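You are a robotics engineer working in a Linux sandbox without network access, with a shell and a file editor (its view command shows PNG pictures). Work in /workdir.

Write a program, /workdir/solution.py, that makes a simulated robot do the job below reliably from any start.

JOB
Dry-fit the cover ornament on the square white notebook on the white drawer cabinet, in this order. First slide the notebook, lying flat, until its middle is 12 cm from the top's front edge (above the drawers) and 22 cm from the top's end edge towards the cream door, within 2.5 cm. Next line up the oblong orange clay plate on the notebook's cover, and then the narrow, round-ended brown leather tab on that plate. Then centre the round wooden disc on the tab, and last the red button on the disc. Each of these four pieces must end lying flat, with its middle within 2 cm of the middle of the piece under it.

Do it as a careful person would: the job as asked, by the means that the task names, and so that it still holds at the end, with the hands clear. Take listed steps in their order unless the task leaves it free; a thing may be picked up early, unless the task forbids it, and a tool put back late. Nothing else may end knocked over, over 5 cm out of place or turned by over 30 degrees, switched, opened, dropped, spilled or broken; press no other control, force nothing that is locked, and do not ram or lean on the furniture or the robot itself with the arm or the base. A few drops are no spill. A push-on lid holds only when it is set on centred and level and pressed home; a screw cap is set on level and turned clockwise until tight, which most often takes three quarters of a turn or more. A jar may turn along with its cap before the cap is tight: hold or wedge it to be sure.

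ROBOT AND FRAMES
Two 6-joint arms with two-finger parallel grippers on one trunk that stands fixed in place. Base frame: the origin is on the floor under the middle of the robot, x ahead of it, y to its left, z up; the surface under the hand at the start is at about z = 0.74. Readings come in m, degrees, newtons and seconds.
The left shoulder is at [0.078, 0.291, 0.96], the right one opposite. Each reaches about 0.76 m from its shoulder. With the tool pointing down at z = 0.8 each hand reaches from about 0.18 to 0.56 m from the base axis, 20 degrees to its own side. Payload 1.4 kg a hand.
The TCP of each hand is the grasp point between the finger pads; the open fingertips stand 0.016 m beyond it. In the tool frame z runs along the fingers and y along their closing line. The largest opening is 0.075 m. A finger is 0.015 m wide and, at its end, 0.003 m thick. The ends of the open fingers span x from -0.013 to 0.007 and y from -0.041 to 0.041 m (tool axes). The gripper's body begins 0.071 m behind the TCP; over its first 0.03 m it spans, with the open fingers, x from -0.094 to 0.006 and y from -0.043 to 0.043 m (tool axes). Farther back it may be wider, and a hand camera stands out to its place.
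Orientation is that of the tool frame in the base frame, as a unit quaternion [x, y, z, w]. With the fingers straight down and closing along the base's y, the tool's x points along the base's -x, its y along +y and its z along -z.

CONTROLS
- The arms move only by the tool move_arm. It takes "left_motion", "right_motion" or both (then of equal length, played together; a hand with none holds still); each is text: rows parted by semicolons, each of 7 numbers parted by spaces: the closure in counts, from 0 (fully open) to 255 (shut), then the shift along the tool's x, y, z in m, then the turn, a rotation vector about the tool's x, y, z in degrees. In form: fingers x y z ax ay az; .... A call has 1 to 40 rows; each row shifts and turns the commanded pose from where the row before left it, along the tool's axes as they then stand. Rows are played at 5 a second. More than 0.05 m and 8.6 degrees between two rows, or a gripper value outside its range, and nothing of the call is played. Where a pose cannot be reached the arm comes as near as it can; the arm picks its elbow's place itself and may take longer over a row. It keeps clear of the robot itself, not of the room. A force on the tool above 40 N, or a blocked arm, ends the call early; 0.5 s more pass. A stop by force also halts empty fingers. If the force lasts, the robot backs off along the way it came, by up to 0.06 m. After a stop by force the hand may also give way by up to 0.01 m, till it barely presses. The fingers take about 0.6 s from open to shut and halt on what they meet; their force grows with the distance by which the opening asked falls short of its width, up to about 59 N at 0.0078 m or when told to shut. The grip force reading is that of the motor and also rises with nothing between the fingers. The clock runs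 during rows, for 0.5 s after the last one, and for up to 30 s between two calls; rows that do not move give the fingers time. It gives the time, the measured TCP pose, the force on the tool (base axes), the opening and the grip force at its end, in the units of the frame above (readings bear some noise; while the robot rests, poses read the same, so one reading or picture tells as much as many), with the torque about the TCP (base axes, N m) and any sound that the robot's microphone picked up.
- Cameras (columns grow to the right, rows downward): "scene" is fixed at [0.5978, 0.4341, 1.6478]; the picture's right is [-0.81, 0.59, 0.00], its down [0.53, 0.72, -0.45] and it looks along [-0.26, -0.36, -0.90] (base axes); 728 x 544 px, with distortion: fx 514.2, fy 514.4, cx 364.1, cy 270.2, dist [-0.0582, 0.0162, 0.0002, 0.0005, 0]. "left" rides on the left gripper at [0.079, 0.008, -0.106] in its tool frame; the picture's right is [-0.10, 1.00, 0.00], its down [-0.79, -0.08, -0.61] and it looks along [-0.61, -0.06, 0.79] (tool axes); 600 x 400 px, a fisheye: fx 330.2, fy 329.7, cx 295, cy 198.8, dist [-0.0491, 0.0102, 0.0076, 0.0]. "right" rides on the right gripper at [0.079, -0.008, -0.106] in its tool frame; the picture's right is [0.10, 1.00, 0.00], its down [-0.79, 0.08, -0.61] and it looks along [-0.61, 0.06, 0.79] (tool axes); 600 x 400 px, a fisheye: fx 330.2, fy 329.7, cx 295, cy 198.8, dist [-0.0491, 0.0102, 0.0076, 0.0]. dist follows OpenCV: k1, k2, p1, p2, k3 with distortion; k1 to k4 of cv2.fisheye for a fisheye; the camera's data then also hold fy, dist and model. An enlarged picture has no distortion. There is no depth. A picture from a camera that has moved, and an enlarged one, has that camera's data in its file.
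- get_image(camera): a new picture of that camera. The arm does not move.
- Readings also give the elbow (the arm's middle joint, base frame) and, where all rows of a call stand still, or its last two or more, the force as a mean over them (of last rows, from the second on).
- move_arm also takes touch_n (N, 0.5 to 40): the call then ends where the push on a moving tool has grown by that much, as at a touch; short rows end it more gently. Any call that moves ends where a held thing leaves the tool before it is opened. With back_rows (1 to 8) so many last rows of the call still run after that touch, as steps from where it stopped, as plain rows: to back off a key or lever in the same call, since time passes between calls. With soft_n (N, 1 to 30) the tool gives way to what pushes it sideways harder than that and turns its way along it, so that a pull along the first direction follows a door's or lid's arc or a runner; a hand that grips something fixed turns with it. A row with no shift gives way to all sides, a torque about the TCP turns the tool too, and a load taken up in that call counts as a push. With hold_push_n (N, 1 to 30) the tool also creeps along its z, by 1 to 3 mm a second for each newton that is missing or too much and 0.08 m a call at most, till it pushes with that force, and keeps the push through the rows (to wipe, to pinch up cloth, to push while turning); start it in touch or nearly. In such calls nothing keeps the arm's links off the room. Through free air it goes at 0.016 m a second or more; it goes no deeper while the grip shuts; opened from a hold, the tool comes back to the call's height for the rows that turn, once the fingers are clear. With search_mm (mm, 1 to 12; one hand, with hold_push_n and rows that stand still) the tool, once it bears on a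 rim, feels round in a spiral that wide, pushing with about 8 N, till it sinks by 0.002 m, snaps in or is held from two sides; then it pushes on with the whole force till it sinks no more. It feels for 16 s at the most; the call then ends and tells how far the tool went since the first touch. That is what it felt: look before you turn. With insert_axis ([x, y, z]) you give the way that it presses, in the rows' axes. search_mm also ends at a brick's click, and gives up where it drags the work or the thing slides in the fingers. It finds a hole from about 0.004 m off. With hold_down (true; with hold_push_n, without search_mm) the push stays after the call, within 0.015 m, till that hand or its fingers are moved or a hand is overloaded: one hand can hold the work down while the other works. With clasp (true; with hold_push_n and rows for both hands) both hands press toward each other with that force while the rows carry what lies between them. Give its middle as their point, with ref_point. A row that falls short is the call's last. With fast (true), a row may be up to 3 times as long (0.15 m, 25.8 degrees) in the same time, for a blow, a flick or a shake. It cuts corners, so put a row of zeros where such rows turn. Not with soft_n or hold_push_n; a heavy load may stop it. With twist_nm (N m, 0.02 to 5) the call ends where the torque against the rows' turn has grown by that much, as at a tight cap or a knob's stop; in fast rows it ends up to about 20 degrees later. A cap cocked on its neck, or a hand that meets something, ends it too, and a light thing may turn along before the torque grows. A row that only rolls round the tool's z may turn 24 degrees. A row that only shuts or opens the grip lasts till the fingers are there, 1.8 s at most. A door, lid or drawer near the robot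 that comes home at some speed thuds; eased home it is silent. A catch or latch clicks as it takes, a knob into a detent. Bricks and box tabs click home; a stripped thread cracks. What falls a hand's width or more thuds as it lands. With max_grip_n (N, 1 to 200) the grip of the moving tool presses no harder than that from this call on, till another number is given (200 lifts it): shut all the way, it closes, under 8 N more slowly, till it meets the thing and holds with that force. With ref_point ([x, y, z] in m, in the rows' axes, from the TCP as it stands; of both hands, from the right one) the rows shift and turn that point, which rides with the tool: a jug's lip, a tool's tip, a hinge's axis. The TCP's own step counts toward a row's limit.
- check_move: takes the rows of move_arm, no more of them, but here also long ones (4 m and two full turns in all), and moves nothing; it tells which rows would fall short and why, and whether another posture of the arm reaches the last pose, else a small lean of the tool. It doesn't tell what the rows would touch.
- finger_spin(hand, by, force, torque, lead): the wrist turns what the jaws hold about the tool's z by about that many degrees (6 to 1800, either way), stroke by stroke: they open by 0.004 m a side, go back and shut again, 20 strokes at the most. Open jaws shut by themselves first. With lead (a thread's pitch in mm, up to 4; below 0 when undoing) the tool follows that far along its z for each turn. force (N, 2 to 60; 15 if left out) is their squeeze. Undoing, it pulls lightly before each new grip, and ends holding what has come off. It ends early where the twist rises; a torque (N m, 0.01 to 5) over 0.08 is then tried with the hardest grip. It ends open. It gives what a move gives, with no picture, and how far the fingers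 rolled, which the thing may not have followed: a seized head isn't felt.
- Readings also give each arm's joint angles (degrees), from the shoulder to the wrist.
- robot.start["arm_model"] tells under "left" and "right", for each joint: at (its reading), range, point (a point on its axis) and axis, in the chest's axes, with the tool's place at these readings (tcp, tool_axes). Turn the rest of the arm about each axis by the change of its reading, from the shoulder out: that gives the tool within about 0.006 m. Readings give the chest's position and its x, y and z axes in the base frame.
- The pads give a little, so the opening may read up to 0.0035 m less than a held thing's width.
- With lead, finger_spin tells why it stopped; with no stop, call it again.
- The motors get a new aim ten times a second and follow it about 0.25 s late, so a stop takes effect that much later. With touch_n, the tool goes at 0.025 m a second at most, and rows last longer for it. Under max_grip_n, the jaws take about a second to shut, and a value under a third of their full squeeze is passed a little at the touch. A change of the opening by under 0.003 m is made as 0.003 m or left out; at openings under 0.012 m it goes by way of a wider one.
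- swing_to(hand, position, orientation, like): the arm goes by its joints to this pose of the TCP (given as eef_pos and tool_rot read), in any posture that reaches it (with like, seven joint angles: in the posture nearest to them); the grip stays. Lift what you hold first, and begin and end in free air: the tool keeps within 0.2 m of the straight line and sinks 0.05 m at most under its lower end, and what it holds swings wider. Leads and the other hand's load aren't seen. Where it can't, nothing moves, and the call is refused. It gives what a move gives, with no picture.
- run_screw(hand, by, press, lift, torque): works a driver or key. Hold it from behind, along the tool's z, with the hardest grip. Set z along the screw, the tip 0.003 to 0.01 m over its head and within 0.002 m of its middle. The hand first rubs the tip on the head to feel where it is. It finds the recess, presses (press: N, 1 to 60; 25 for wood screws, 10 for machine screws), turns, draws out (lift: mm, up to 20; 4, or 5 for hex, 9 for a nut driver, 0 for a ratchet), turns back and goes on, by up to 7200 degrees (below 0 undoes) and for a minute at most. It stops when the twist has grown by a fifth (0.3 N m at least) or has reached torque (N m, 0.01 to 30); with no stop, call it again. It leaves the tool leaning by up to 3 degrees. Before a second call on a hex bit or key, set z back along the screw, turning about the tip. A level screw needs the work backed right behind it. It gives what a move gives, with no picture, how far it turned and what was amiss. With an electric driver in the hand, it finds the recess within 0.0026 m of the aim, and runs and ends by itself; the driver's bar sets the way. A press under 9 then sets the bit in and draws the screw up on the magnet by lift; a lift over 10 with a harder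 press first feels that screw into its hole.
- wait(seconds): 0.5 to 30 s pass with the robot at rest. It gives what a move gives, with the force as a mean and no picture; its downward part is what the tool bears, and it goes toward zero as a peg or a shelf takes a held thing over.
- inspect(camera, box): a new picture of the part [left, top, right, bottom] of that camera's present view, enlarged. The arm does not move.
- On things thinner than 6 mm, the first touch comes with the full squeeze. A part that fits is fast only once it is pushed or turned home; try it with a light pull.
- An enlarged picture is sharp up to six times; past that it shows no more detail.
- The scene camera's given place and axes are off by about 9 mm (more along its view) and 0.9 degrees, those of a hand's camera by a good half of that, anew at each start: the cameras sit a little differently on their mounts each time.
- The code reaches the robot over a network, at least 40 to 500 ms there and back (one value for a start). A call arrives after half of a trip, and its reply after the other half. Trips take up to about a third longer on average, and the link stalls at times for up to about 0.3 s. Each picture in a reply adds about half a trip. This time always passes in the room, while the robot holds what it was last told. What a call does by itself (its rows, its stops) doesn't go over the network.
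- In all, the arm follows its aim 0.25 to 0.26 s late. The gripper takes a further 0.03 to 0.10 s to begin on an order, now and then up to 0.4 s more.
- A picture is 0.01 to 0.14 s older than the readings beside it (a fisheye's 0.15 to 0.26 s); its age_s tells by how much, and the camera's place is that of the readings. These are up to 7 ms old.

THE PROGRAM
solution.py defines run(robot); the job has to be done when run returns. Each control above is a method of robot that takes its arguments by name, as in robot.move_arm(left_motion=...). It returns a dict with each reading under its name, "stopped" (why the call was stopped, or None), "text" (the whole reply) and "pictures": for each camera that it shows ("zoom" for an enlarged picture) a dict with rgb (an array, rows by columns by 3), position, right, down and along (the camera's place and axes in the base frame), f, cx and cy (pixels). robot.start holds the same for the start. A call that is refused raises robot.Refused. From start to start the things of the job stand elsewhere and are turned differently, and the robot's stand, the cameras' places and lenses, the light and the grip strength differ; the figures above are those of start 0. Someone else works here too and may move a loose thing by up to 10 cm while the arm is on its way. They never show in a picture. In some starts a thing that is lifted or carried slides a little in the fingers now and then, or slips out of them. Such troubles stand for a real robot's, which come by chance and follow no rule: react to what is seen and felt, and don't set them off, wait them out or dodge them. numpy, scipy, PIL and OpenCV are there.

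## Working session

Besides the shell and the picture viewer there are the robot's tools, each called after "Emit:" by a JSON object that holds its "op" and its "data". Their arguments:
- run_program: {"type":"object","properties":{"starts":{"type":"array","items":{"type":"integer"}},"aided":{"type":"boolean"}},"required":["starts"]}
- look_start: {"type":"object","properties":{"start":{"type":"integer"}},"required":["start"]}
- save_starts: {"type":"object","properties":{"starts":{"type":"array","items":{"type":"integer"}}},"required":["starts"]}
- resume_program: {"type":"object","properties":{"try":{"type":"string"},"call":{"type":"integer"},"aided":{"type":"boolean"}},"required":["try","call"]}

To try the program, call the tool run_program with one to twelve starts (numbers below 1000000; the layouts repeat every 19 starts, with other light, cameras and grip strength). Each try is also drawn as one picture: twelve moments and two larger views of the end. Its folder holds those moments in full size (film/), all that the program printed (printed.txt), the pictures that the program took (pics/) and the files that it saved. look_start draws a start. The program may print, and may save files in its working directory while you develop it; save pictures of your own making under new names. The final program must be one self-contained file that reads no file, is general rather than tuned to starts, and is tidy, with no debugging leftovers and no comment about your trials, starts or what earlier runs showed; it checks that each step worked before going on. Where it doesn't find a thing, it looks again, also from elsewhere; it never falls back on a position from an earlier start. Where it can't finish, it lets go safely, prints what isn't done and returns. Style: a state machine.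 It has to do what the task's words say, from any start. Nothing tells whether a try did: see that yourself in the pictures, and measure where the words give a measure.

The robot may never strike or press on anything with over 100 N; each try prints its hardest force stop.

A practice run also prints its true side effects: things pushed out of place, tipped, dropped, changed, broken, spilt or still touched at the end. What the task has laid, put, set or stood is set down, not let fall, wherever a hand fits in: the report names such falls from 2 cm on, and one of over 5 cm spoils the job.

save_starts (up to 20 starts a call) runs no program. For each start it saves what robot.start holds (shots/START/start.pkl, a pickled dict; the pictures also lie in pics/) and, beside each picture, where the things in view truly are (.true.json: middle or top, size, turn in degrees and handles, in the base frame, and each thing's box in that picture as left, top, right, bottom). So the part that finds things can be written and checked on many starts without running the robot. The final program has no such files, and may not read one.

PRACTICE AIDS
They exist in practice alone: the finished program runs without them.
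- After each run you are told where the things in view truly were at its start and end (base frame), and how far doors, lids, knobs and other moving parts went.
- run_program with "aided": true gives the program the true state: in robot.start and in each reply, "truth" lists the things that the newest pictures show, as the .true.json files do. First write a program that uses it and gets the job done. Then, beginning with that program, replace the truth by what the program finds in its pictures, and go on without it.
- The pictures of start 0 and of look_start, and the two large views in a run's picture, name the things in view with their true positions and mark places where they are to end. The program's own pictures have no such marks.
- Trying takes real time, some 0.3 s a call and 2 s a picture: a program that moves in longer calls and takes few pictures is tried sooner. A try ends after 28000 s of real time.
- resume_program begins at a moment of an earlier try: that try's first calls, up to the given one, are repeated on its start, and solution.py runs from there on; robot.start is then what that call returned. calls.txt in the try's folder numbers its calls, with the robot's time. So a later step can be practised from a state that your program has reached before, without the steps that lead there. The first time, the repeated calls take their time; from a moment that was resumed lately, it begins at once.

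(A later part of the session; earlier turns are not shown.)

```bash
cd /workdir/dev; cat build.sh; wc -l p*.py; cat p4_job.py
```

```text
#!/bin/bash
cd /workdir/dev
cat p1_base.py p2_vision.py p3_arm.py p4_job.py > /workdir/dev/final.py
if [ "$1" = dev ]; then cat final.py devlog.py > /workdir/solution.py; elif [ "$1" = drops ]; then cat final.py devlog.py drops.py > /workdir/solution.py; else cp final.py /workdir/solution.py; fi
python3 -m py_compile /workdir/solution.py && wc -l final.py && awk 'length>100{print "long line " FNR}' final.py
  152 p1_base.py
  503 p2_vision.py
  275 p3_arm.py
  603 p4_job.py
 1533 total
# ---------------------------------------------------------------------------------------------
# The job
# ---------------------------------------------------------------------------------------------
# Where to look from: the hand, its fingertips' place, and its yaw and tilt in degrees.
VIEWPOINTS = (
    ("right", (0.36, -0.19, 0.92), 0, 0),
    ("left", (0.45, 0.04, 0.91), 50, 5),
    ("left", (0.42, 0.14, 0.91), -50, 0),
    ("left", (0.34, 0.10, 0.92), 0, 0),
    ("right", (0.42, -0.04, 0.90), 20, 10),
    ("scene", None, 0, 0),
    ("right", (0.30, -0.10, 0.91), 0, 0),
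    ("right", (0.44, -0.14, 0.90), 0, 10),
    ("left", (0.43, 0.00, 0.90), -20, 10),
    ("right", (0.40, -0.18, 0.92), 60, 0),
    ("left", (0.46, 0.20, 0.91), 0, 10),
    ("left", (0.30, 0.22, 0.91), 20, 0),
    ("left", (0.44, 0.12, 0.90), 80, 0),
)
MOST_TRIES, MOST_SURVEYS, MOST_INSPECTIONS = 9, 6, 45
GOOD_ENOUGH = 0.017  # a step that has been done is taken up again only beyond this
HOVER = 0.014
STROKE = 0.11  # the longest slide between two looks
SWEEP = 0.06  # the stroke that takes a leaning piece off the notebook's edge
FINGER_ROOM = 0.007  # between an open finger and the piece, at first and if nothing is in the way

# How to get at a thing: the hand's yaw at the thing and at the goal, its opening, the place of the
# fingertips from the thing's middle, their push in newtons if they slide it, the arm and its tilt.
Plan = namedtuple("Plan", "yaw end_yaw gap offset push arm tilt", defaults=(0.0, None, None))


class State(Enum):
    SURVEY = auto()
    CHOOSE = auto()
    INSPECT = auto()
    SLIDE = auto()
    APPROACH = auto()
    GRASP = auto()
    MISSED = auto()
    CARRY = auto()
    PLACE = auto()
    CHECK = auto()
    FINISH = auto()
    GIVE_UP = auto()
    END = auto()


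class Job:
    """Each state is the method of its name, which returns the next state."""

    def __init__(self, robot):
        self.robot, self.world = robot, World()
        self.arms = {side: Arm(robot, self.world, side) for side in SIDES}
        self.arm = self.arms["right"]
        self.done, self.tries = set(), Counter()
        self.ground = []  # outline points of where the things have lain, and so of free room
        self.subject = None  # the thing that is being moved
        self.spot = None  # where it goes, if that isn't its place in the stack
        self.plan = None
        self.room = FINGER_ROOM  # grows with each miss
        self.inspected = None  # the subject and the arm, if that arm has just had a close look
        self.blind = []  # the places, arms and yaws of plans from which the subject didn't show
        self.origin = None  # where the piece in the hand was taken from
        self.hold = None  # that piece's underside in tool axes, and its yaw from the hand's

    def run(self):
        state = State.SURVEY
        while state is not State.END:
            try:
                state = getattr(self, state.name.lower())()
            except self.robot.Refused as refusal:
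                print(f"Refused: {refusal}")
                state = State.END if state is State.GIVE_UP else State.GIVE_UP

    # ----- States -----
    def survey(self):
        """Looks from one viewpoint after another till every thing has been found."""
        self.tries["survey"] += 1
        if self.tries["survey"] > MOST_SURVEYS:
            return State.GIVE_UP
        views = []
        for side, tip, yaw, tilt in VIEWPOINTS:
            arm = self.arms.get(side)
            if arm and (self.unsure() or arm.mount is None):
                self.use(arm).set_gap(MAX_GAP)
                arm.travel(np.array(tip), hand_axes(*np.radians([yaw, tilt])))
                views.append(arm.view())
                self.world.observe(views[-1], self.unsure())
            elif self.unsure():
                self.arm.park()
                picture = self.robot.get_image(camera=side)["pictures"][side]
                self.world.observe(View(picture, side), self.unsure())
        self.world.find_leaning(views)
        return State.CHOOSE

    def choose(self):
        """Takes up the first step that doesn't hold. Nothing is touched without a close look."""
        inspected, self.inspected = self.inspected, None
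        if any(name not in self.world.known for name in SHAPES):
            return State.SURVEY
        self.ground += [placed_outline(name, self.world[name])[0] for name in STACK]
        step = next((name for name in STACK if not self.holds(name)), None)
        self.done = set(earlier(step) if step else STACK)
        if step is None:
            return State.FINISH
        action = self.prepare(step)
        if action is State.GIVE_UP or self.tries[step] >= MOST_TRIES:
            return State.GIVE_UP
        if inspected != (self.subject, self.plan.arm):
            return State.INSPECT
        self.tries[step] += 1
        return action

    def inspect(self):
        """Brings the planned hand over the subject and looks at it."""
        self.tries["inspect"] += 1
        if self.tries["inspect"] > MOST_INSPECTIONS:
            return State.GIVE_UP
        self.use(self.plan.arm)
        if self.overlook(self.plan.yaw, []):
            self.inspected = self.subject, self.arm
        else:
            self.blind.append((self.world[self.subject][:2], self.arm, self.plan.yaw))
        return State.CHOOSE

    def slide(self):
        """Presses the fingertips on the subject, or down behind it, and draws it along."""
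        name, plan, world = self.subject, self.plan, self.world
        self.arm.set_gap(plan.gap)
        place, surface = world[name][:2] + plan.offset, world.upper_face(name)
        axes, crest = hand_axes(plan.yaw, plan.tilt), self.crest(name)
        self.arm.go(np.append(place, crest + 2 * HOVER), axes)
        self.arm.settle(np.append(place, crest + HOVER), axes)
        landed = -0.01 < self.arm.lower(place, surface) < crest - surface + 0.01
        shift = landed * self.stroke(plan)
        if landed:
            self.arm.drag(shift, plan.push)
        for moved in (name, *world.riders(name)):
            world.shift(moved, shift, sigma=0.01 + 0.15 * np.linalg.norm(shift))
        self.arm.rise(crest + 0.04)
        return State.CHECK

    def approach(self):
        """Brings the open fingers just over the piece, which must still lie where it was seen."""
        name, world = self.subject, self.world
        self.arm.set_gap(self.plan.gap)
        self.arm.go(*self.grasp_pose(2 * HOVER))
        for _ in range(3):
            before = world[name]
            self.arm.settle(*self.grasp_pose(HOVER))
            seen = name in world.observe(self.arm.view(), [name]) or name in world.leaning
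            if not seen:
                self.blind.append((before[:2], self.arm, self.plan.yaw))
            if not seen or self.has_moved(before):
                self.arm.rise(self.arm.lowest + 0.04)
                return State.CHOOSE if seen else State.CHECK
            if np.linalg.norm((self.grasp_pose(HOVER)[0] - self.arm.tip)[:2]) < 0.002:
                break
        return State.GRASP

    def grasp(self):
        """Sets the fingertips down beside the piece, closes them and checks their opening."""
        name, arm = self.subject, self.arm
        self.origin = self.world[name]
        raised = self.crest(name) - self.world.upper_face(name)
        stacked = name in ("disc", "button") and name in self.world.riders("plate")
        least = 0.002 if stacked else -0.012  # any deeper, the piece under it would be caught too
        if arm.lower(self.grasp_pose(0.0)[0][:2], self.origin[2], least) < raised + 0.012:
            arm.set_gap(0.0)
            if abs(arm.gap + 0.001 - SHAPES[name].width) < 0.004:
                point = arm.axes.T @ (np.append(self.origin[:2], arm.lowest) - arm.tip)
                self.hold = point * [1, 0, 1], 0.0
                self.origin[2] = arm.lowest
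                self.world.forget(name)
                return State.CARRY
            self.release(self.plan.gap)
        self.world.shift(name, np.zeros(2), sigma=0.005)
        arm.rise(self.origin[2] + raised + 0.05)
        return State.MISSED

    def missed(self):
        """Looks at a piece that wasn't caught. It escapes to the side where its middle was."""
        self.room = min(self.room + 0.003, 0.013)
        if self.overlook(self.arm.yaw, self.done):
            escape = (self.world[self.subject] - self.origin)[:2] @ heading(self.plan.yaw)
            if 0.004 < abs(escape) < 0.04:
                self.arm.lead += 0.003 * np.sign(escape)
        return State.CHOOSE

    def carry(self):
        """Takes the piece low over the cabinet to just above its target, and lines it up there."""
        arm, world = self.arm, self.world
        under = earlier(self.subject)[-1] if self.spot is None else None
        height = max(world.upper_face("notebook") + 0.018, self.origin[2] + HOVER,
                     self.target()[2] + 0.006)
        arm.rise(height)
        seen = set()
        for pose in self.carrying_poses(height, lambda: under in seen or under is None):
            if not self.holding():
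                return self.lost_hold()
            arm.go(*pose)
            seen |= self.look_holding(under)
        for _ in range(4):
            if not self.holding():
                return self.lost_hold()
            if under and not (under in seen and all(map(self.holds, self.done))):
                return self.put_back(None if under in seen else under)
            arm.settle(*self.place_pose(HOVER))
            self.look_holding(under)
            if np.linalg.norm((self.place_pose(HOVER)[0] - arm.tip)[:2]) < 0.003:
                break
        return State.PLACE

    def place(self):
        """Lowers the piece till it bears, lets go and rises."""
        if not self.holding():
            return self.lost_hold()
        surface = self.target()[2]
        self.arm.lower(self.place_pose(0.0)[0][:2], surface)
        for name in self.done & set(PIECES):
            self.world.loosen(name, [0.002, 0.002, 0.0, 0.03])
        pose = self.carried_pose()
        self.world.put(self.subject, [*pose[:2], surface, pose[3]], sigma=0.006)
        self.release(self.arm.gap + 0.012)
        self.arm.rise(surface + 0.05)
        return State.CHECK

    def check(self):
        """Looks at what has just been handled, and at the rest of the stack."""
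        if self.subject != "notebook":
            self.overlook(self.arm.yaw, self.done)
        elif self.subject not in self.measure_notebook([self.subject]):
            self.world.forget(self.subject)
        return State.CHOOSE

    def finish(self):
        """Checks the whole job once more and takes the hands away."""
        seen = self.measure_notebook(STACK)
        if "button" not in seen:
            self.world.forget("button")
        if not all(map(self.holds, STACK)):
            return State.CHOOSE
        self.arm.park()
        print("Done: the notebook is in its place, with plate, tab, disc and button stacked on it.")
        return State.END

    def give_up(self):
        """Sets down what the hand holds, takes the hands away and says what isn't done."""
        lost = [name for name in SHAPES if name not in self.world.known]
        undone = [name for name in STACK if not self.holds(name)]
        print(f"Not done: {', '.join(undone)} not in place."
              + (f" Not found: {', '.join(lost)}." if lost else ""))
        if self.hold is not None:
            place = self.arm.tip[:2]
            self.arm.lower(place, self.world.resting_height(self.subject, place))
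            self.release(self.arm.gap + 0.009)
        self.arm.park()
        return State.END

    # ----- Goals -----
    def goal(self, name):
        """The pose in which a thing is to end; its yaw counts up to its symmetry."""
        world = self.world
        if name == "notebook":
            corner = world["corner"]
            place = corner[:2] + turn(corner[3]) @ [FROM_FRONT_EDGE - EDGE_INSET, -FROM_END_EDGE]
            return np.array([*place, TOP_Z, world[name][3]])
        under = earlier(name)[-1]
        return world[under] + [0.0, 0.0, SHAPES[under].height, 0.0]

    def target(self):
        """The pose to which the subject is going."""
        if self.spot is None:
            return self.goal(self.subject)
        return np.array([*self.spot, self.world.resting_height(self.subject, self.spot),
                         self.world[self.subject][3]])

    def yaw_period(self, name):
        """The turns that leave a piece lined up with the thing under it; 0 for any."""
        return {"plate": np.pi / 2, "tab": np.pi}.get(name, 0.0)

    def holds(self, name):
        """Whether a step's result is there. The demand eases with each try, within the job's."""
        before = earlier(name)[-1] if name in PIECES else "corner"
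        if not {name, before} <= self.world.known.keys() - self.world.leaning.keys():
            return False
        error, period = self.world[name] - self.goal(name), self.yaw_period(name)
        limit = GOOD_ENOUGH if name in self.done else min(0.009 + 0.002 * self.tries[name], 0.015)
        return (np.linalg.norm(error[:2]) < limit
                and (not period or abs(wrap(error[3], period)) < 15 * limit))

    def unsure(self):
        """The things still to be found. White on white has to be seen twice."""
        return [name for name in SHAPES
                if self.world.known.get(name, 0) < (1 if name in PIECES else 2)]

    # ----- Plans -----
    def prepare(self, step):
        """Sets subject, spot and plan for a step, or for clearing its way; returns the move."""
        world = self.world
        way = self.route() if step == "notebook" else self.goal(step)[None, :2]
        blockers = [name for name in later(step) if name not in world.riders(step)
                    and clearance(step, self.goal(step), way, name, world[name]).min() < -0.004]
        if step in world.riders("notebook"):  # a stack that has shifted is taken down first
            blockers = world.riders(step)[:1] or blockers
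        crowd = [name for name in later(step)
                 if clearance(step, world[step], world[step][:2], name, world[name]) < 0.02]
        for name in blockers or (step, *crowd):
            self.subject, self.spot, self.plan = name, None, None
            move = self.plan_move(step, way)
            if self.plan:
                return move
        return State.GIVE_UP

    def plan_move(self, step, way):
< truncated lines 326-334 >
...ep
        if aside:
            self.spot = self.free_spot(name, step, way)
        elif name == "notebook":
            self.spot = way[len(way) // 2]
        if name in PIECES:
            if not aside or self.spot is not None:
                self.plan = self.best_plan(self.grasps())
            if self.plan:
                return State.APPROACH
            self.spot = self.free_spot(name, step, way, drawn=True)
        if self.spot is not None:
            self.plan = self.best_plan(self.presses())
        return State.SLIDE

    def neighbours(self, name):
        """The things that a thing may run into: neither under it nor on it."""
        world = self.world
        return [other for other in STACK if other != name and other not in world.riders(name)
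                and world.upper_face(other) > world[name][2] + 0.001]

    def crest(self, name):
        """How high a thing's upper face may be, should it lean on what it touches."""
        world, pose = self.world, self.world[name]
        return max([world.upper_face(name)] + [
            world.upper_face(other) + SHAPES[name].height for other in self.neighbours(name)
            if name in PIECES and clearance(name, pose, pose[:2], other, world[other]) < 0.005])

    def route(self):
        """Points along the notebook's way, which bends at its middle point to pass the pieces."""
        pose, goal = self.world["notebook"], self.goal("notebook")[:2]
        bends = grid_round((pose[:2] + goal) / 2, np.abs(pose[:2] - goal) / 2 + 0.02, 0.015)
        bends = np.vstack([goal, bends.reshape(-1, 2)])[:, None]
        shares = np.linspace(0, 1, 7)[:, None]
        ways = np.hstack([pose[:2] + shares * (bends - pose[:2]),
                          bends + shares[1:] * (goal - bends)])
        steps = np.linalg.norm(np.diff(ways, axis=1), axis=2)
        cost = steps.sum(axis=1) + 0.04 * (np.arange(len(ways)) > 0)
        for other in self.neighbours("notebook"):
            room = clearance("notebook", pose, ways[:, 1:], other, self.world[other])
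            cost += (steps * np.square(np.maximum(0.025 - room, 0) / 0.012)).sum(axis=1)
        return ways[cost.argmin()]

    def free_spot(self, name, step, way, drawn=False):
        """The nearest place for a piece that is clear of the others and of a step's way. If it is
        to be drawn there, it meets nothing, and one that is on the notebook stays on it."""
        world, pose = self.world, self.world[name]
        places = grid_round(pose[:2], (0.2, 0.2), 0.008).reshape(-1, 2)
        others = set(STACK) - {name, *world.riders(name)}
        if drawn and name in world.riders("notebook"):
            places = places[distance_to("notebook", world["notebook"], places) < -0.012]
            others, margin = others - {"notebook"}, 0.014
        else:
            (xs, ys), margin = np.vstack(self.ground).T, 0.025
            places = places[(world.inside_top(places) > 0.05) & (places[:, 0] < xs.max() - margin)
                            & (places[:, 1] > ys.min() + margin)]
        distance = np.linalg.norm(places - pose[:2], axis=1)
        free, cost = distance > 0.02, distance + 0.4 * places[:, 0]
        lines = pose[:2] + np.linspace(0, 1, 6)[:, None, None] * (places - pose[:2])
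        for other in others:
            room = clearance(name, pose, lines if drawn else lines[-1:], other, world[other])
            free &= (room[-1] > 0.004) & (room.min(axis=0) > np.minimum(room[0] - 0.003, 0.005))
            cost += 12 * np.maximum(margin - room[-1], 0)
        for place in way if step != name else ():
            free &= clearance(name, pose, places, step, np.append(place, world[step][2:])) > margin
        return places[free][cost[free].argmin()] if free.any() else None

    def grasps(self):
        """Ways to pinch the subject, each as a penalty and a plan that still lacks arm and tilt."""
        name, world = self.subject, self.world
        pose, goal, shape = world[name], self.target(), SHAPES[name]
        period = self.yaw_period(name)
        yaws = pose[3] + np.pi * np.arange(2) if period else np.radians(np.arange(-90, 91, 15))
        end_yaws = wrap(goal[3] + np.arange(0, 2 * np.pi, period), 2 * np.pi) if period else [None]
        lean = world.leaning.get(name)
        for yaw, end_yaw in product(wrap(yaws, 2 * np.pi), end_yaws):
            sideways = heading(yaw + np.pi / 2)
            if lean is None:
                rooms = [self.finger_room(yaw, sign * sideways) for sign in (-1, 1)]
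                if min(rooms) >= 0.0015:
                    yield (4000 * max(FINGER_ROOM - min(rooms), 0.0),
                           Plan(yaw, end_yaw, shape.width + sum(rooms),
                                sideways * (rooms[1] - rooms[0]) / 2))
            elif abs(sideways @ lean.downhill) < 0.5:  # only across its slope is it level
                yield (60 * abs(sideways @ lean.downhill) - 5 * heading(yaw) @ lean.downhill,
                       Plan(yaw, end_yaw, shape.width + 3 * FINGER_ROOM, np.zeros(2)))

    def finger_room(self, yaw, side):
        """How far from this side of the subject a finger can stand on the top, touching nothing."""
        name, world = self.subject, self.world
        pose = world[name]
        edge = pose[:2] + side * SHAPES[name].width / 2
        for room in np.arange(self.room, 0.001, -0.001):
            finger = edge + side * room + np.outer([-0.008, 0.0, 0.014], heading(yaw))
            heights = {other: world.upper_face(other) - pose[2] for other in self.neighbours(name)}
            if world.inside_top(finger[1]) > 0.002 and all(
                    distance_to(other, world[other], finger).min() > room + 0.003 + 0.2 * height
                    for other, height in heights.items() if height > SHAPES[name].height / 3):
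                return room
        return 0.0

    def presses(self):
        """Ways to set the fingertips on the subject, beside whatever lies on it or next to it."""
        name, world, width = self.subject, self.world, SHAPES[self.subject].width
        if name in PIECES:
            backs, gaps, push = (0, 0.15), (width / 4,), 8
        else:
            backs, gaps, push = (0, 0.1, 0.2, 0.3), (0.04, MAX_GAP), 20 + self.tries[name]
        for yaw, back, gap in product(np.radians(range(-90, 91, 10)), backs, gaps):
            plan = Plan(yaw, yaw, gap, -back * width * heading(yaw), push)
            tips = self.fingertips(plan)
            if all(distance_to(other, world[other], tips).min() > 0.005
                   for other in world.riders(name)):
                fingers = np.vstack([tips, tips + 0.014 * heading(yaw)])
                room = min([0.008] + [distance_to(other, world[other], fingers).min()
                                      for other in self.neighbours(name)])
                stroke = np.linalg.norm(self.stroke(plan))
                yield 20 * (back + gap) - 120 * stroke - 2000 * room, plan

    def sweeps(self, lean):
        """Ways to set the fingertips on the notebook, behind a piece that leans on its edge."""
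        name, pose = self.subject, self.world[self.subject]
        extent = ((pose[:2] - placed_outline(name, pose)[0]) @ lean.downhill).max()
        for yaw in np.radians(range(-90, 91, 10)):
            along = heading(yaw) @ lean.downhill
            behind = extent + 0.011 + 0.005 * along
            yield -25 * abs(along), Plan(yaw, yaw, 0.012, -behind * lean.downhill, push=3)

    def fingertips(self, plan):
        return (self.world[self.subject][:2] + plan.offset
                + np.outer([-0.5, 0.5], plan.gap * heading(plan.yaw + np.pi / 2)))

    def stroke(self, plan):
        """The next shift towards the spot. Fingertips that slip on the notebook must stay on it."""
        pose = self.world[self.subject]
        distance = np.linalg.norm(self.spot - pose[:2])
        way = (self.spot - pose[:2]) / distance
        for length in min(distance, STROKE) * np.arange(1.0, 0.2, -0.1):
            slipped = self.fingertips(plan) + (0.008 + 0.55 * length) * way
            if self.subject in PIECES or distance_to(self.subject, pose, slipped).max() < 0:
                break
        return length * way

    def best_plan(self, options):
        """The option that an arm reaches at both ends, with little tilt and a straight wrist."""
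        pose, goal, candidates = self.world[self.subject], self.target(), []
        for penalty, plan in options:
            for arm in self.arms.values():
                end_yaw = arm.bearing(goal) if plan.end_yaw is None else plan.end_yaw
                askew = abs(plan.yaw - arm.bearing(pose)) + abs(end_yaw - arm.bearing(goal))
                cost = penalty + 6 * askew + 8 * abs(end_yaw - plan.yaw) + 3 * (arm is not self.arm)
                cost += 20 * sum(arm is tried and abs(plan.yaw - yaw) < 0.6 and
                                 np.linalg.norm(pose[:2] - place) < 0.02
                                 for place, tried, yaw in self.blind)
                for tilt in range(0, 36, 5):
                    chosen = plan._replace(arm=arm, tilt=np.radians(tilt), end_yaw=end_yaw)
                    candidates.append((cost + tilt, chosen))
        for _, plan in sorted(candidates, key=lambda candidate: candidate[0]):
            if all(plan.arm.reaches(np.append(end[:2] + plan.offset, end[2] + 0.04),
                                    hand_axes(yaw, plan.tilt))
                   for end, yaw in ((pose, plan.yaw), (goal, plan.end_yaw))):
                return plan
        return None

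    # ----- Looks -----
    def use(self, arm):
        """Makes this arm the working one, with the other out of its way."""
        for other in self.arms.values():
            if other is not arm:
                other.park()
        self.arm = arm
        return arm

    def overlook(self, yaw, others):
        """Looks at the subject from a hand's breadth above it; if that fails, it counts as lost."""
        name, world, views = self.subject, self.world, []
        self.arm.set_gap(MAX_GAP)
        for twist, distance in ((0.0, 0.09), (-0.45, 0.11)):
            axes = hand_axes(yaw + twist, self.plan.tilt)
            spot = np.append(world[name][:2] - 0.03 * heading(yaw + twist), world.upper_face(name))
            self.arm.travel(spot - distance * axes[:, 2], axes)
            views.append(self.arm.view())
            if name in world.observe(views[-1], [name, *others]):
                return True
        if not world.riders(name) and name not in world.leaning:
            world.forget(name)
            world.find_leaning(views)
        return name in world.known

    def has_moved(self, before):
        change, symmetry = self.world[self.subject] - before, SHAPES[self.subject].symmetry_deg
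        return (np.linalg.norm(change[:2]) > 0.015
                or (symmetry and abs(wrap(change[3], np.radians(symmetry))) > 0.15))

    def measure_notebook(self, wanted):
        """Looks at the notebook together with both edges of the top, from two sides."""
        arm, seen = self.use(self.arms["left"]), set()
        arm.set_gap(MAX_GAP)
        for inset, yaw in (((0.12, -0.24), 45), ((0.10, -0.11), -45)):
            corner = self.world["corner"]
            arm.travel(np.append(corner[:2] + turn(corner[3]) @ inset, 0.91),
                       hand_axes(corner[3] + np.radians(yaw), 0.0))
            seen |= self.world.observe(arm.view(), ["corner", *wanted])
        return seen

    def look_holding(self, under):
        """Sees how the piece sits in the fingers, and what lies about."""
        name, arm, world = self.subject, self.arm, self.world
        if not self.holding():
            return set()
        view = arm.view()
        found = world.find_near(view, name, self.carried_pose(), held=True)
        if found is not None and found.pose[2] < arm.lowest + 0.004:  # it can't have slid upwards
            self.hold = arm.axes.T @ (found.pose[:3] - arm.tip), found.pose[3] - arm.yaw
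        view.hide(name, self.carried_pose(), world[arm.side])
        return world.observe(view, [under] if under in PIECES else [])

    # ----- Handling -----
    def grasp_pose(self, above):
        """The fingertips' pose over the subject, `above` its upper face."""
        pose, plan, period = self.world[self.subject], self.plan, self.yaw_period(self.subject)
        yaw = plan.yaw + (wrap(pose[3] - plan.yaw, np.pi) if period else 0.0)
        place = pose[:2] + plan.offset + plan.arm.lead * heading(yaw)
        return np.append(place, self.crest(self.subject) + above), hand_axes(yaw, plan.tilt)

    def place_pose(self, above):
        """The fingertips' pose that has the held piece lined up `above` its target."""
        goal, plan, period = self.target(), self.plan, self.yaw_period(self.subject)
        point, twist = self.hold
        yaw = plan.end_yaw + (wrap(goal[3] - twist - plan.end_yaw, period) if period else 0.0)
        axes = hand_axes(yaw, plan.tilt)
        return np.append(goal[:2] - (axes @ point)[:2], goal[2] + above), axes

    def carrying_poses(self, height, target_seen):
        """The way to the target: beside it, where the camera sees past the fingers, and over it."""
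        tip, axes = self.place_pose(HOVER)
        ahead, sideways = turn(self.plan.end_yaw).T
        ahead = ahead * (-0.04 if self.subject == "plate" else 0.01)
        near = np.copysign(0.07, sideways @ (self.arm.tip - tip)[:2]) * sideways
        above = max(2 * HOVER, height - self.target()[2])
        if np.linalg.norm((self.arm.tip - tip)[:2]) > 0.08:
            yield np.append(tip[:2] + ahead + near, height + 0.003), axes
        self.arm.rise(self.target()[2] + above)
        yield self.place_pose(above)
        for aside in (-near, near):
            if not target_seen():
                yield np.append(tip[:2] + ahead + aside, self.target()[2] + above), axes
                yield self.place_pose(above)

    def carried_pose(self):
        point, twist = self.hold
        return np.append(self.arm.tip + self.arm.axes @ point, self.arm.yaw + twist)

    def holding(self):
        return self.arm.gap > SHAPES[self.subject].width / 2

    def release(self, gap):
        self.hold = None
        self.arm.ease()
        self.arm.set_gap(gap)

    def lost_hold(self):
        """The piece has left the fingers: it is looked for under them."""
        pose = self.carried_pose()
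        pose[2] = self.world.resting_height(self.subject, pose[:2])
        self.world.put(self.subject, pose, sigma=0.025)
        self.hold = None
        self.arm.rise(self.arm.lowest + 0.03)
        return State.CHECK

    def put_back(self, missing):
        """The stack isn't as it was: the piece goes back to where it came from."""
        self.world.forget(missing)
        self.spot, self.plan = self.origin[:2], self.plan._replace(end_yaw=self.plan.yaw)
        self.origin = self.carried_pose() - [0.0, 0.0, HOVER, 0.0]
        return State.CARRY


def run(robot):
    Job(robot).run()
```

```bash
cd /workdir; sed -n 45,75p runs/038_start60/dev.txt | cut -c1-260; cat dev/p3_arm.py
```

```text
     mv 46 l go<travel<measure_notebook tip [394.6 175.5 905.6] lag [-1.5 -2.4 -4.4] [0.4 0.5 0.3] gap 75.0 F [4.3, -2.4, 0.8]
  LOOK 7 call 48 left 1.1s not87[444,78,-1d] tab15[384,-177,0d] dis59[546,-44] cor27[295,287,0d] | drop [] missed [] off [-1.5  1.  -1.2] [-3.5 -1.4 -0.1] 
STATE choose notebook spot [412.7  68.7] left tilt 10 yaw -20->-20 gap 40 off [-15.    5.5] 
STATE inspect notebook spot [412.9  67.7] left tilt 0 yaw -30->-30 gap 40 off [ 0. -0.] 
     mv 49 l go<travel<overlook tip [417.8  94.9 882.5] lag [-0.8  1.4  2.5] [ 0.2 -0.4 -0.1] gap 75.0 F [-5.0, 4.1, -1.3]
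     mv 50 l go<travel<overlook tip [420.1  93.3 855.7] lag [ 1.4 -0.1  5.6] [-0.1 -0.8 -0.2] gap 75.0 F [0.5, 0.6, 2.1]
  LOOK 8 call 52 left 0.3s not86[445,78,-1d] pla20[478,-174,0d] tab54[383,-177,0d] dis60[546,-44] cor20[296,287,0d] | drop [] missed [] off [-1.1  4.  -1.2] [-3.7 -1.1  0. ] 
STATE choose notebook spot [412.9  67.7] left tilt 0 yaw -30->-30 gap 40 off [ 0. -0.] 
STATE slide notebook spot [413.   67.8] left tilt 0 yaw -30->-30 gap 40 off [ 0. -0.] 
     mv 53 l set_gap<slide tip [419.2  96.9 851.8] lag [0.3 0.4 1.7] [-0.  -0.6 -0.1] gap 38.7 F [-2.2, 2.1, 0.4]
     mv 54 l go<slide tip [445.   78.9 791.9] lag [0.4 0.6 3.8] [-0.3 -0.4 -0.3] gap 38.7 F [-2.4, 0.9, 1.8]
     mv 55 l nudge<settle<slide tip [445.1  78.1 780.7] lag [0.9 0.3 5. ] [-0.3 -0.5 -0.1] gap 38.7 F [-1.5, 1.4, 1.5]
     mv 56 l nudge<settle<slide tip [446.5  77.1 777.7] lag [ 2.7 -0.9  6.7] [-0.5 -0.9 -0.1] gap 38.7 F [0.5, 1.1, 1.7]
     mv 57 l nudge<settle<slide tip [443.9  78.2 774.1] lag [ 2.  -0.9  5.6] [-0.5 -0.8 -0. ] gap 38.7 F [1.3, -0.1, 0.6]
     mv 58 l nudge<lower<slide tip [443.3  78.8 767.7] lag [ 1.4 -0.4  4.8] [-0.3 -0.6  0. ] gap 38.7 F [-8.2, 5.5, 1.2]
     mv 59 l nudge<lower<slide tip [443.   78.6 765.7] lag [ 0.3 -0.3  5.8] [-0.3 -0.5  0. ] gap 38.7 F [-2.3, 2.1, 1.3]
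     mv 60 l nudge<lower<slide tip [442.5  78.7 761.3] lag [-0.9 -0.1  4.3] [-0.1 -0.1  0. ] gap 38.7 F [-3.4, 2.8, 1.1]
     mv 61 l nudge<lower<slide tip [442.5  78.7 761.1] lag [-0.9 -0.2  7.1] [-0.1 -0.1 -0.1] gap 38.7 F [-3.5, 3.2, 1.9]
     mv 62 l nudge<lower<slide tip [442.5  78.7 761. ] lag [-0.9 -0.2 10. ] [-0.1 -0.1 -0.1] gap 38.7 F [-3.1, 3.7, 2.9]
     mv 63 l press<drag<slide tip [434.2  74.6 759.1] lag [53.7  9.2 54.1] [ -0.5 -10.6  -0.4] gap 40.3 F [4.5, 7.5, 19.3]
   STOPPED stopped in row 5 (left hand): the force on the tool passed its limit at 40 N (the readings are from after the stop); the commanded pose is now the measured one
     mv 64 l press<drag<slide tip [433.5  77.2 760.2] lag [0. 0. 0.] [0. 0. 0.] gap 40.9 F [-3.4, 3.5, 2.7]
     mv 65 l press<drag<slide tip [422.8  70.8 759.5] lag [53.1  5.  41.6] [ -1.  -10.9  -0.2] gap 41.2 F [7.6, 3.4, 15.2]
     mv 66 l press<drag<slide tip [404.4  63.  759.5] lag [51.2  0.6 40.4] [ -1.  -11.2  -0.8] gap 41.5 F [8.0, 1.9, 15.6]
     mv 67 l press<drag<slide tip [404.1  61.7 761.4] lag [-0.2 -1.1  1.8] [-0.6  0.3  0.5] gap 41.2 F [-4.3, 2.9, 1.8]
     mv 68 l nudge<rise<slide tip [400.1  64.5 796.6] lag [-3.8  1.6 -8.5] [0.1 1.5 0.6] gap 41.2 F [1.1, -1.2, -1.7]
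STATE check notebook spot [413.   67.8] left tilt 0 yaw -30->-30 gap 40 off [ 0. -0.] 
     mv 69 l set_gap<measure_notebook<check tip [400.2  64.5 798.4] lag [-3.7  1.6 -6.7] [-0.   1.5  0.6] gap 75.0 F [-1.4, 0.3, -1.6]
     mv 70 l go<travel<measure_notebook tip [416.1  47.8 901.3] lag [-0.6  0.1 -8.8] [-0.6  1.5 -0.2] gap 75.0 F [3.5, -2.2, -0.7]
  LOOK 9 call 72 left 0.4s not71[419,65,-1d] pla41[478,-173,1d] dis60[546,-44] but36[336,243] cor39[296,287,0d] | drop [] missed [] off [-3.   3.5  1.2] [-3.7 -1.4 -0.2] 
     mv 73 l go<travel<measure_notebook tip [394.9 176.3 904.4] lag [-1.1 -1.1 -5.7] [-0.7  1.2  0.7] gap 75.0 F [4.0, -2.5, -0.5]
# ---------------------------------------------------------------------------------------------
# Moving
# ---------------------------------------------------------------------------------------------
JOINTS = [0, 1, 3, 4, 5, 6]  # the third joint reading is fixed on these arms
LEAST_ELBOW = np.radians(40)  # a straighter arm follows its aim badly
TRAVEL_Z = 0.88
PARKING = {"left": (0.26, 0.44, 0.93), "right": (0.28, -0.32, 0.93)}
GRIP_N = 18
STIFFNESS = np.array([90, 90, 90, 10, 10, 10])  # of the joints, in N m per radian
MOST_GIVE = 0.105  # an arm that stays farther from its aim counts as blocked
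FLEX = 0.0004  # how far dragging fingertips lag behind their reading, per newton of their push
LEVER = 0.12  # weighs the hand's turns against its shifts


class Arm:
    """One arm. `tip` and `axes` are where its fingertips truly are, as far as the world knows;
    `aim` is the pose of the TCP that its motors were last told, which they trail."""

    def __init__(self, robot, world, side):
        self.robot, self.world, self.side = robot, world, side
        model, chest = robot.start["arm_model"][side], np.array(robot.start["chest axes"])
        origin = np.array(robot.start["chest position"])
        self.home = np.radians(model["at"])[JOINTS]
        self.limits = (np.radians(model["range"])[JOINTS] + [0.03, -0.03]).T
        self.limits[0, 2] = LEAST_ELBOW
        self.hinges = np.array(model["point"])[JOINTS] @ chest + origin
        self.spindles = np.array(model["axis"])[JOINTS] @ chest
        self.spindles /= np.linalg.norm(self.spindles, axis=1, keepdims=True)
        self.home_pose = (model["tcp"] @ chest + origin,
                          rot(rotvec((model["tool_axes"] @ chest).T)))
        self.read(robot.start)
        self.aim = self.position, self.rotation
        self.closure = 0
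        self.joints_at_picture = self.joints
        self.finger_rays = {-1: [], 1: []}  # from the camera to each finger's point, in tool axes
        self.finger_shifts = []  # how far those points showed from where they should, in pixels
        self.mount = None  # how far the camera sits from its given place, in tool axes
        self.lead = 0.0  # how far ahead of a piece's middle the fingers have learnt to aim
        self.view(robot.start["pictures"][side])

    def read(self, reply):
        self.position = np.array(reply[f"{self.side}_eef_pos"])
        self.rotation = Rotation.from_quat(reply[f"{self.side}_tool_rot"]).as_matrix()
        self.joints = np.radians(reply[f"{self.side}_joint angles"])[JOINTS]
        self.gap = reply[f"{self.side}_finger_gap"]

    @property
    def axes(self):
        return rot(self.world[self.side][3:]) @ self.rotation

    @property
    def tip(self):
        return self.position + self.world[self.side][:3] + self.axes @ TIP

    @property
    def yaw(self):
        return np.arctan2(-self.axes[0, 1], self.axes[1, 1])

    @property
    def lowest(self):
        """The height of the fingers' points."""
        return self.tip[2] + (APEX[0] - TIP[0]) * self.axes[2, 0]

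    def as_read(self, tip, axes):
        """What the TCP reads when the fingertips truly have this pose."""
        offset = self.world[self.side]
        return tip - axes @ TIP - offset[:3], rot(-offset[3:]) @ axes

    def bearing(self, place):
        """The yaw that points from the shoulder to a place."""
        return np.arctan2(*(place[:2] - self.hinges[0, :2])[::-1])

    def forward(self, joints):
        """The TCP's position and axes at these joint angles, and how each joint moves them."""
        axes, shift, hinges, spindles = np.eye(3), np.zeros(3), [], []
        for hinge, spindle, angle in zip(self.hinges, self.spindles, joints - self.home):
            hinges.append(axes @ hinge + shift)
            spindles.append(axes @ spindle)
            axes = axes @ rot(spindle * angle)
            shift = hinges[-1] - axes @ hinge
        position = axes @ self.home_pose[0] + shift
        slope = np.hstack([np.cross(spindles, position - hinges), LEVER * np.array(spindles)]).T
        return position, axes @ self.home_pose[1], slope

    def inverse(self, position, axes, joints):
        """The joint angles that come nearest to a pose of the TCP, and whether they reach it."""
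        for _ in range(30):
            at, at_axes, slope = self.forward(joints)
            error = np.append(position - at, LEVER * rotvec(axes @ at_axes.T))
            if np.linalg.norm(error) < 0.0002:
                return joints, True
            for _ in range(2):  # the second pass leaves out the joints that are at their stops
                step = np.linalg.solve(slope.T @ slope + 2e-4 * np.eye(6), slope.T @ error)
                slope = slope * (np.clip(joints + step, *self.limits) != joints)
            joints = np.clip(joints + step * min(1, 0.4 / np.abs(step).max()), *self.limits)
        return joints, False

    def reaches(self, tip, axes):
        """Whether the arm can work at this pose, with some reach to spare."""
        joints, reached = self.inverse(*self.as_read(tip, axes), self.home)
        return reached and joints[2] > LEAST_ELBOW + np.radians(9)

    def send(self, position, axes, still=1, **options):
        """Leads the aim to a pose, through poses that the arm can take; False if it was stopped.
        It starts and stops gently, since the soft arm swings after a jerk."""
        start, start_axes = self.aim
        twist = rotvec(axes @ start_axes.T)
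        count = max(38 * np.linalg.norm(position - start) ** 0.5, 17 * np.linalg.norm(twist))
        path, joints = [self.aim], self.joints
        for phase in np.linspace(0, 2 * np.pi, int(np.clip(count, 1, 40 - still)) + 1)[1:]:
            share = (phase - np.sin(phase)) / (2 * np.pi)
            pose = start + share * (position - start), rot(share * twist) @ start_axes
            joints, reached = self.inverse(*pose, joints)
            pose = pose if reached else self.forward(joints)[:2]
            shift, swing = pose[0] - path[-1][0], rotvec(pose[1] @ path[-1][1].T)
            part = 1 / max(1, np.linalg.norm(shift) / 0.048, np.linalg.norm(swing) / 0.145)
            path.append((path[-1][0] + part * shift, rot(part * swing) @ path[-1][1]))
        rows = [[*(a.T @ (q - p)), *np.degrees(rotvec(a.T @ b))]
                for (p, a), (q, b) in zip(path, path[1:])] + [[0.0] * 6] * still
        motion = "; ".join(f"{self.closure} " + " ".join(f"{v:.5f}" for v in row) for row in rows)
        reply = self.robot.move_arm(**{f"{self.side}_motion": motion}, **options)
        self.read(reply)
        self.aim = (self.position, self.rotation) if reply["stopped"] else path[-1]
        return not reply["stopped"]

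    def nudge(self, shift, twist=(0.0, 0.0, 0.0), **options):
        """Shifts the aim of the fingertips, and turns it about them."""
        position, axes = self.aim
        turned = rot(twist) @ axes
        return self.send(position + shift + (axes - turned) @ TIP, turned, **options)

    def go(self, tip, axes, **options):
        """A move through free air."""
        arrived = self.send(*self.as_read(tip, axes), **options)
        if np.linalg.norm(self.aim[0] - self.position) > 0.03:
            self.rest()
        if np.linalg.norm(self.aim[0] - self.position) > 0.03:
            self.aim = self.position, self.rotation
        return arrived

    def rest(self):
        """Waits till the hand has stopped swinging."""
        for _ in range(5):
            before = self.position
            self.read(self.robot.wait(seconds=0.5))
            if np.linalg.norm(self.position - before) < 0.0004:
                break

    def travel(self, tip, axes):
        """Goes to a pose over the things on the cabinet: up, across and down."""
        if np.linalg.norm(tip[:2] - self.tip[:2]) > 0.05:
            if self.tip[2] < TRAVEL_Z - 0.02:
                self.go(np.append(self.tip[:2], TRAVEL_Z), self.axes, still=0)
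            if tip[2] < TRAVEL_Z - 0.02:
                self.go(np.append(tip[:2], TRAVEL_Z), axes, still=0)
        self.go(tip, axes)

    def park(self):
        if np.linalg.norm(self.tip - PARKING[self.side]) > 0.04:
            self.travel(np.array(PARKING[self.side]), hand_axes(0.0, 0.0))

    def settle(self, tip, axes):
        """Works off the joints' sag and friction near a pose."""
        for _ in range(5):
            shift, twist = tip - self.tip, rotvec(axes @ self.axes.T)
            if (np.linalg.norm(shift[:2]) < 0.0015 and -0.006 < shift[2] < 0.003
                    and np.linalg.norm(twist) < 0.015):
                return
            if not self.nudge(shift * [0.9, 0.9, 0.7], 0.7 * twist):
                return

    def lower(self, place, surface, least=-0.012):
        """Goes down over a place till the hand stops sinking; returns its height over `surface`."""
        heights, sank = [self.lowest - surface], False
        while heights[-1] > least and len(heights) < 30:
            above, aside = heights[-1], place - self.tip[:2]
            free = above > 0.005 and np.linalg.norm((self.position - self.aim[0])[:2]) < 0.01
            steer = 0.6 if free and np.linalg.norm(aside) > 0.001 else 0.0
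            moved = self.nudge([*(steer * aside), -np.clip(above / 2.5, 0.003, 0.008)])
            heights.append(self.lowest - surface)
            sank = sank or heights[0] - heights[-1] > 0.003
            steps = 2 if heights[-1] < 0.004 else 4
            stalled = len(heights) > steps and heights[-1 - steps] - heights[-1] < 0.0015
            if not moved or (stalled and sank) or self.position[2] - self.aim[0][2] > 0.028:
                break
        return heights[-1]

    def give(self, force):
        """The shift and the turn from the hand to an aim that puts this force on the fingertips."""
        at, axes, slope = self.forward(self.joints)
        torques = slope.T @ np.append(force, np.cross(axes @ TIP, force) / LEVER)
        bent, bent_axes, _ = self.forward(self.joints + torques / STIFFNESS)
        return bent - at, bent_axes @ axes.T

    def press(self, tip, axes, force):
        """Aims so that the fingertips, when at this pose, bear on a thing with this force."""
        (position, rotation), (shift, twist) = self.as_read(tip, axes), self.give(force)
        return self.send(position + shift, twist @ rotation)

    def drag(self, shift, push):
        """Presses the fingertips down and draws them along, with a pull that grows as they lag."""
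        start, axes = self.tip, self.axes
        way = np.append(shift, 0.0) / np.linalg.norm(shift)
        push = min(push, MOST_GIVE / np.linalg.norm(self.give(0.45 * way - UP)[0]))
        length, force = np.linalg.norm(shift) + FLEX * push, push * (0.3 * way - UP)
        for _ in range(20):
            done = (self.tip - start) @ way
            if done > length - 0.003 or np.linalg.norm(force[:2]) > push + 6:
                break
            ahead = np.append(start[:2], self.tip[2]) + min(done + 0.02, length) * way
            if self.press(ahead, axes, force):
                lag = (ahead - self.tip)[:2]
                force[:2] += 100 * lag + 0.4 * np.sign(lag @ way[:2]) * way[:2]
            else:
                force *= 0.8
        self.press(self.tip, axes, np.zeros(3))

    def ease(self):
        """Takes the hand just off what it rests on, so that opening fingers drag nothing along."""
        place, resting = self.tip[:2], self.lowest
        self.nudge((self.position[2] + 0.002 - self.aim[0][2]) * UP)
        for _ in range(7):
            if self.lowest > resting + 0.0014:
                break
            self.nudge([*(0.5 * (place - self.tip[:2])), 0.002])

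    def rise(self, height):
        self.nudge((height + 0.005 - self.lowest + self.position[2] - self.aim[0][2]) * UP)

    def set_gap(self, gap):
        """Opens the fingers that far; with 0 they close on what lies between them."""
        closure = int(255 * np.clip(1 - gap / MAX_GAP, 0, 1))
        if closure != self.closure:
            self.closure = closure
            self.send(*self.aim, still=4 if gap else 6, max_grip_n=GRIP_N)

    def view(self, picture=None):
        """A picture of the hand's camera. The arm's error drifts with every change of posture."""
        if picture is None:
            self.rest()
            picture = self.robot.get_image(camera=self.side)["pictures"][self.side]
        change = np.degrees(np.linalg.norm(self.joints - self.joints_at_picture))
        self.joints_at_picture = self.joints
        self.world.loosen(self.side, [min(0.0007 + 0.00005 * change, 0.004)] * 3
                          + [np.radians(min(0.25 + 0.025 * change, 2.0))] * 3)
        view = View(picture, self.side, self.position)
        if self.mount is None:
            self.world.loosen(self.side, [0.005] * 3 + [0.0] * 3)
        if self.gap > MAX_GAP - 0.001:
            self.measure_mount(view)
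        if self.mount is not None:
            view.centre += self.rotation @ self.mount
        return view

    def measure_mount(self, view):
        """Finds how the camera sits from where it sees the points of the two open fingers."""
        normal, pull = np.zeros((3, 3)), np.zeros(3)
        for sign, rays in self.finger_rays.items():
            apex = (APEX + [0.0, MAX_GAP / 2, 0.0]) * [1, sign, 1]
            expected = view.project(self.position + self.rotation @ apex, np.zeros(6))
            pixel = view.finger_point(expected)
            if pixel is None and self.finger_shifts:  # both fingers are off by about the same
                pixel = view.finger_point(expected + np.median(self.finger_shifts, axis=0))
            if pixel is not None:
                self.finger_shifts.append(pixel - expected)
                rays.append(self.rotation.T @ view.fisheye_ray(pixel))
            if rays:
                ray = np.median(rays, axis=0)
                across = np.eye(3) - np.outer(ray, ray) / (ray @ ray)
                normal += across
                pull += across @ (apex - self.rotation.T @ (view.centre - self.position))
        if all(self.finger_rays.values()):
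            self.mount = np.linalg.solve(normal, pull)
```

```bash
cd /workdir/dev && ./build.sh && cp /workdir/solution.py /tmp/solution_v039.py && grep -n "open(\|import\|truth\|pickle" /workdir/solution.py; tail -5 /workdir/solution.py
```

```text
1533 final.py
8:from collections import Counter, namedtuple
9:from enum import Enum, auto
10:from itertools import product
12:import cv2
13:import numpy as np
14:from scipy.spatial.transform import Rotation
        return State.CARRY


def run(robot):
    Job(robot).run()
```

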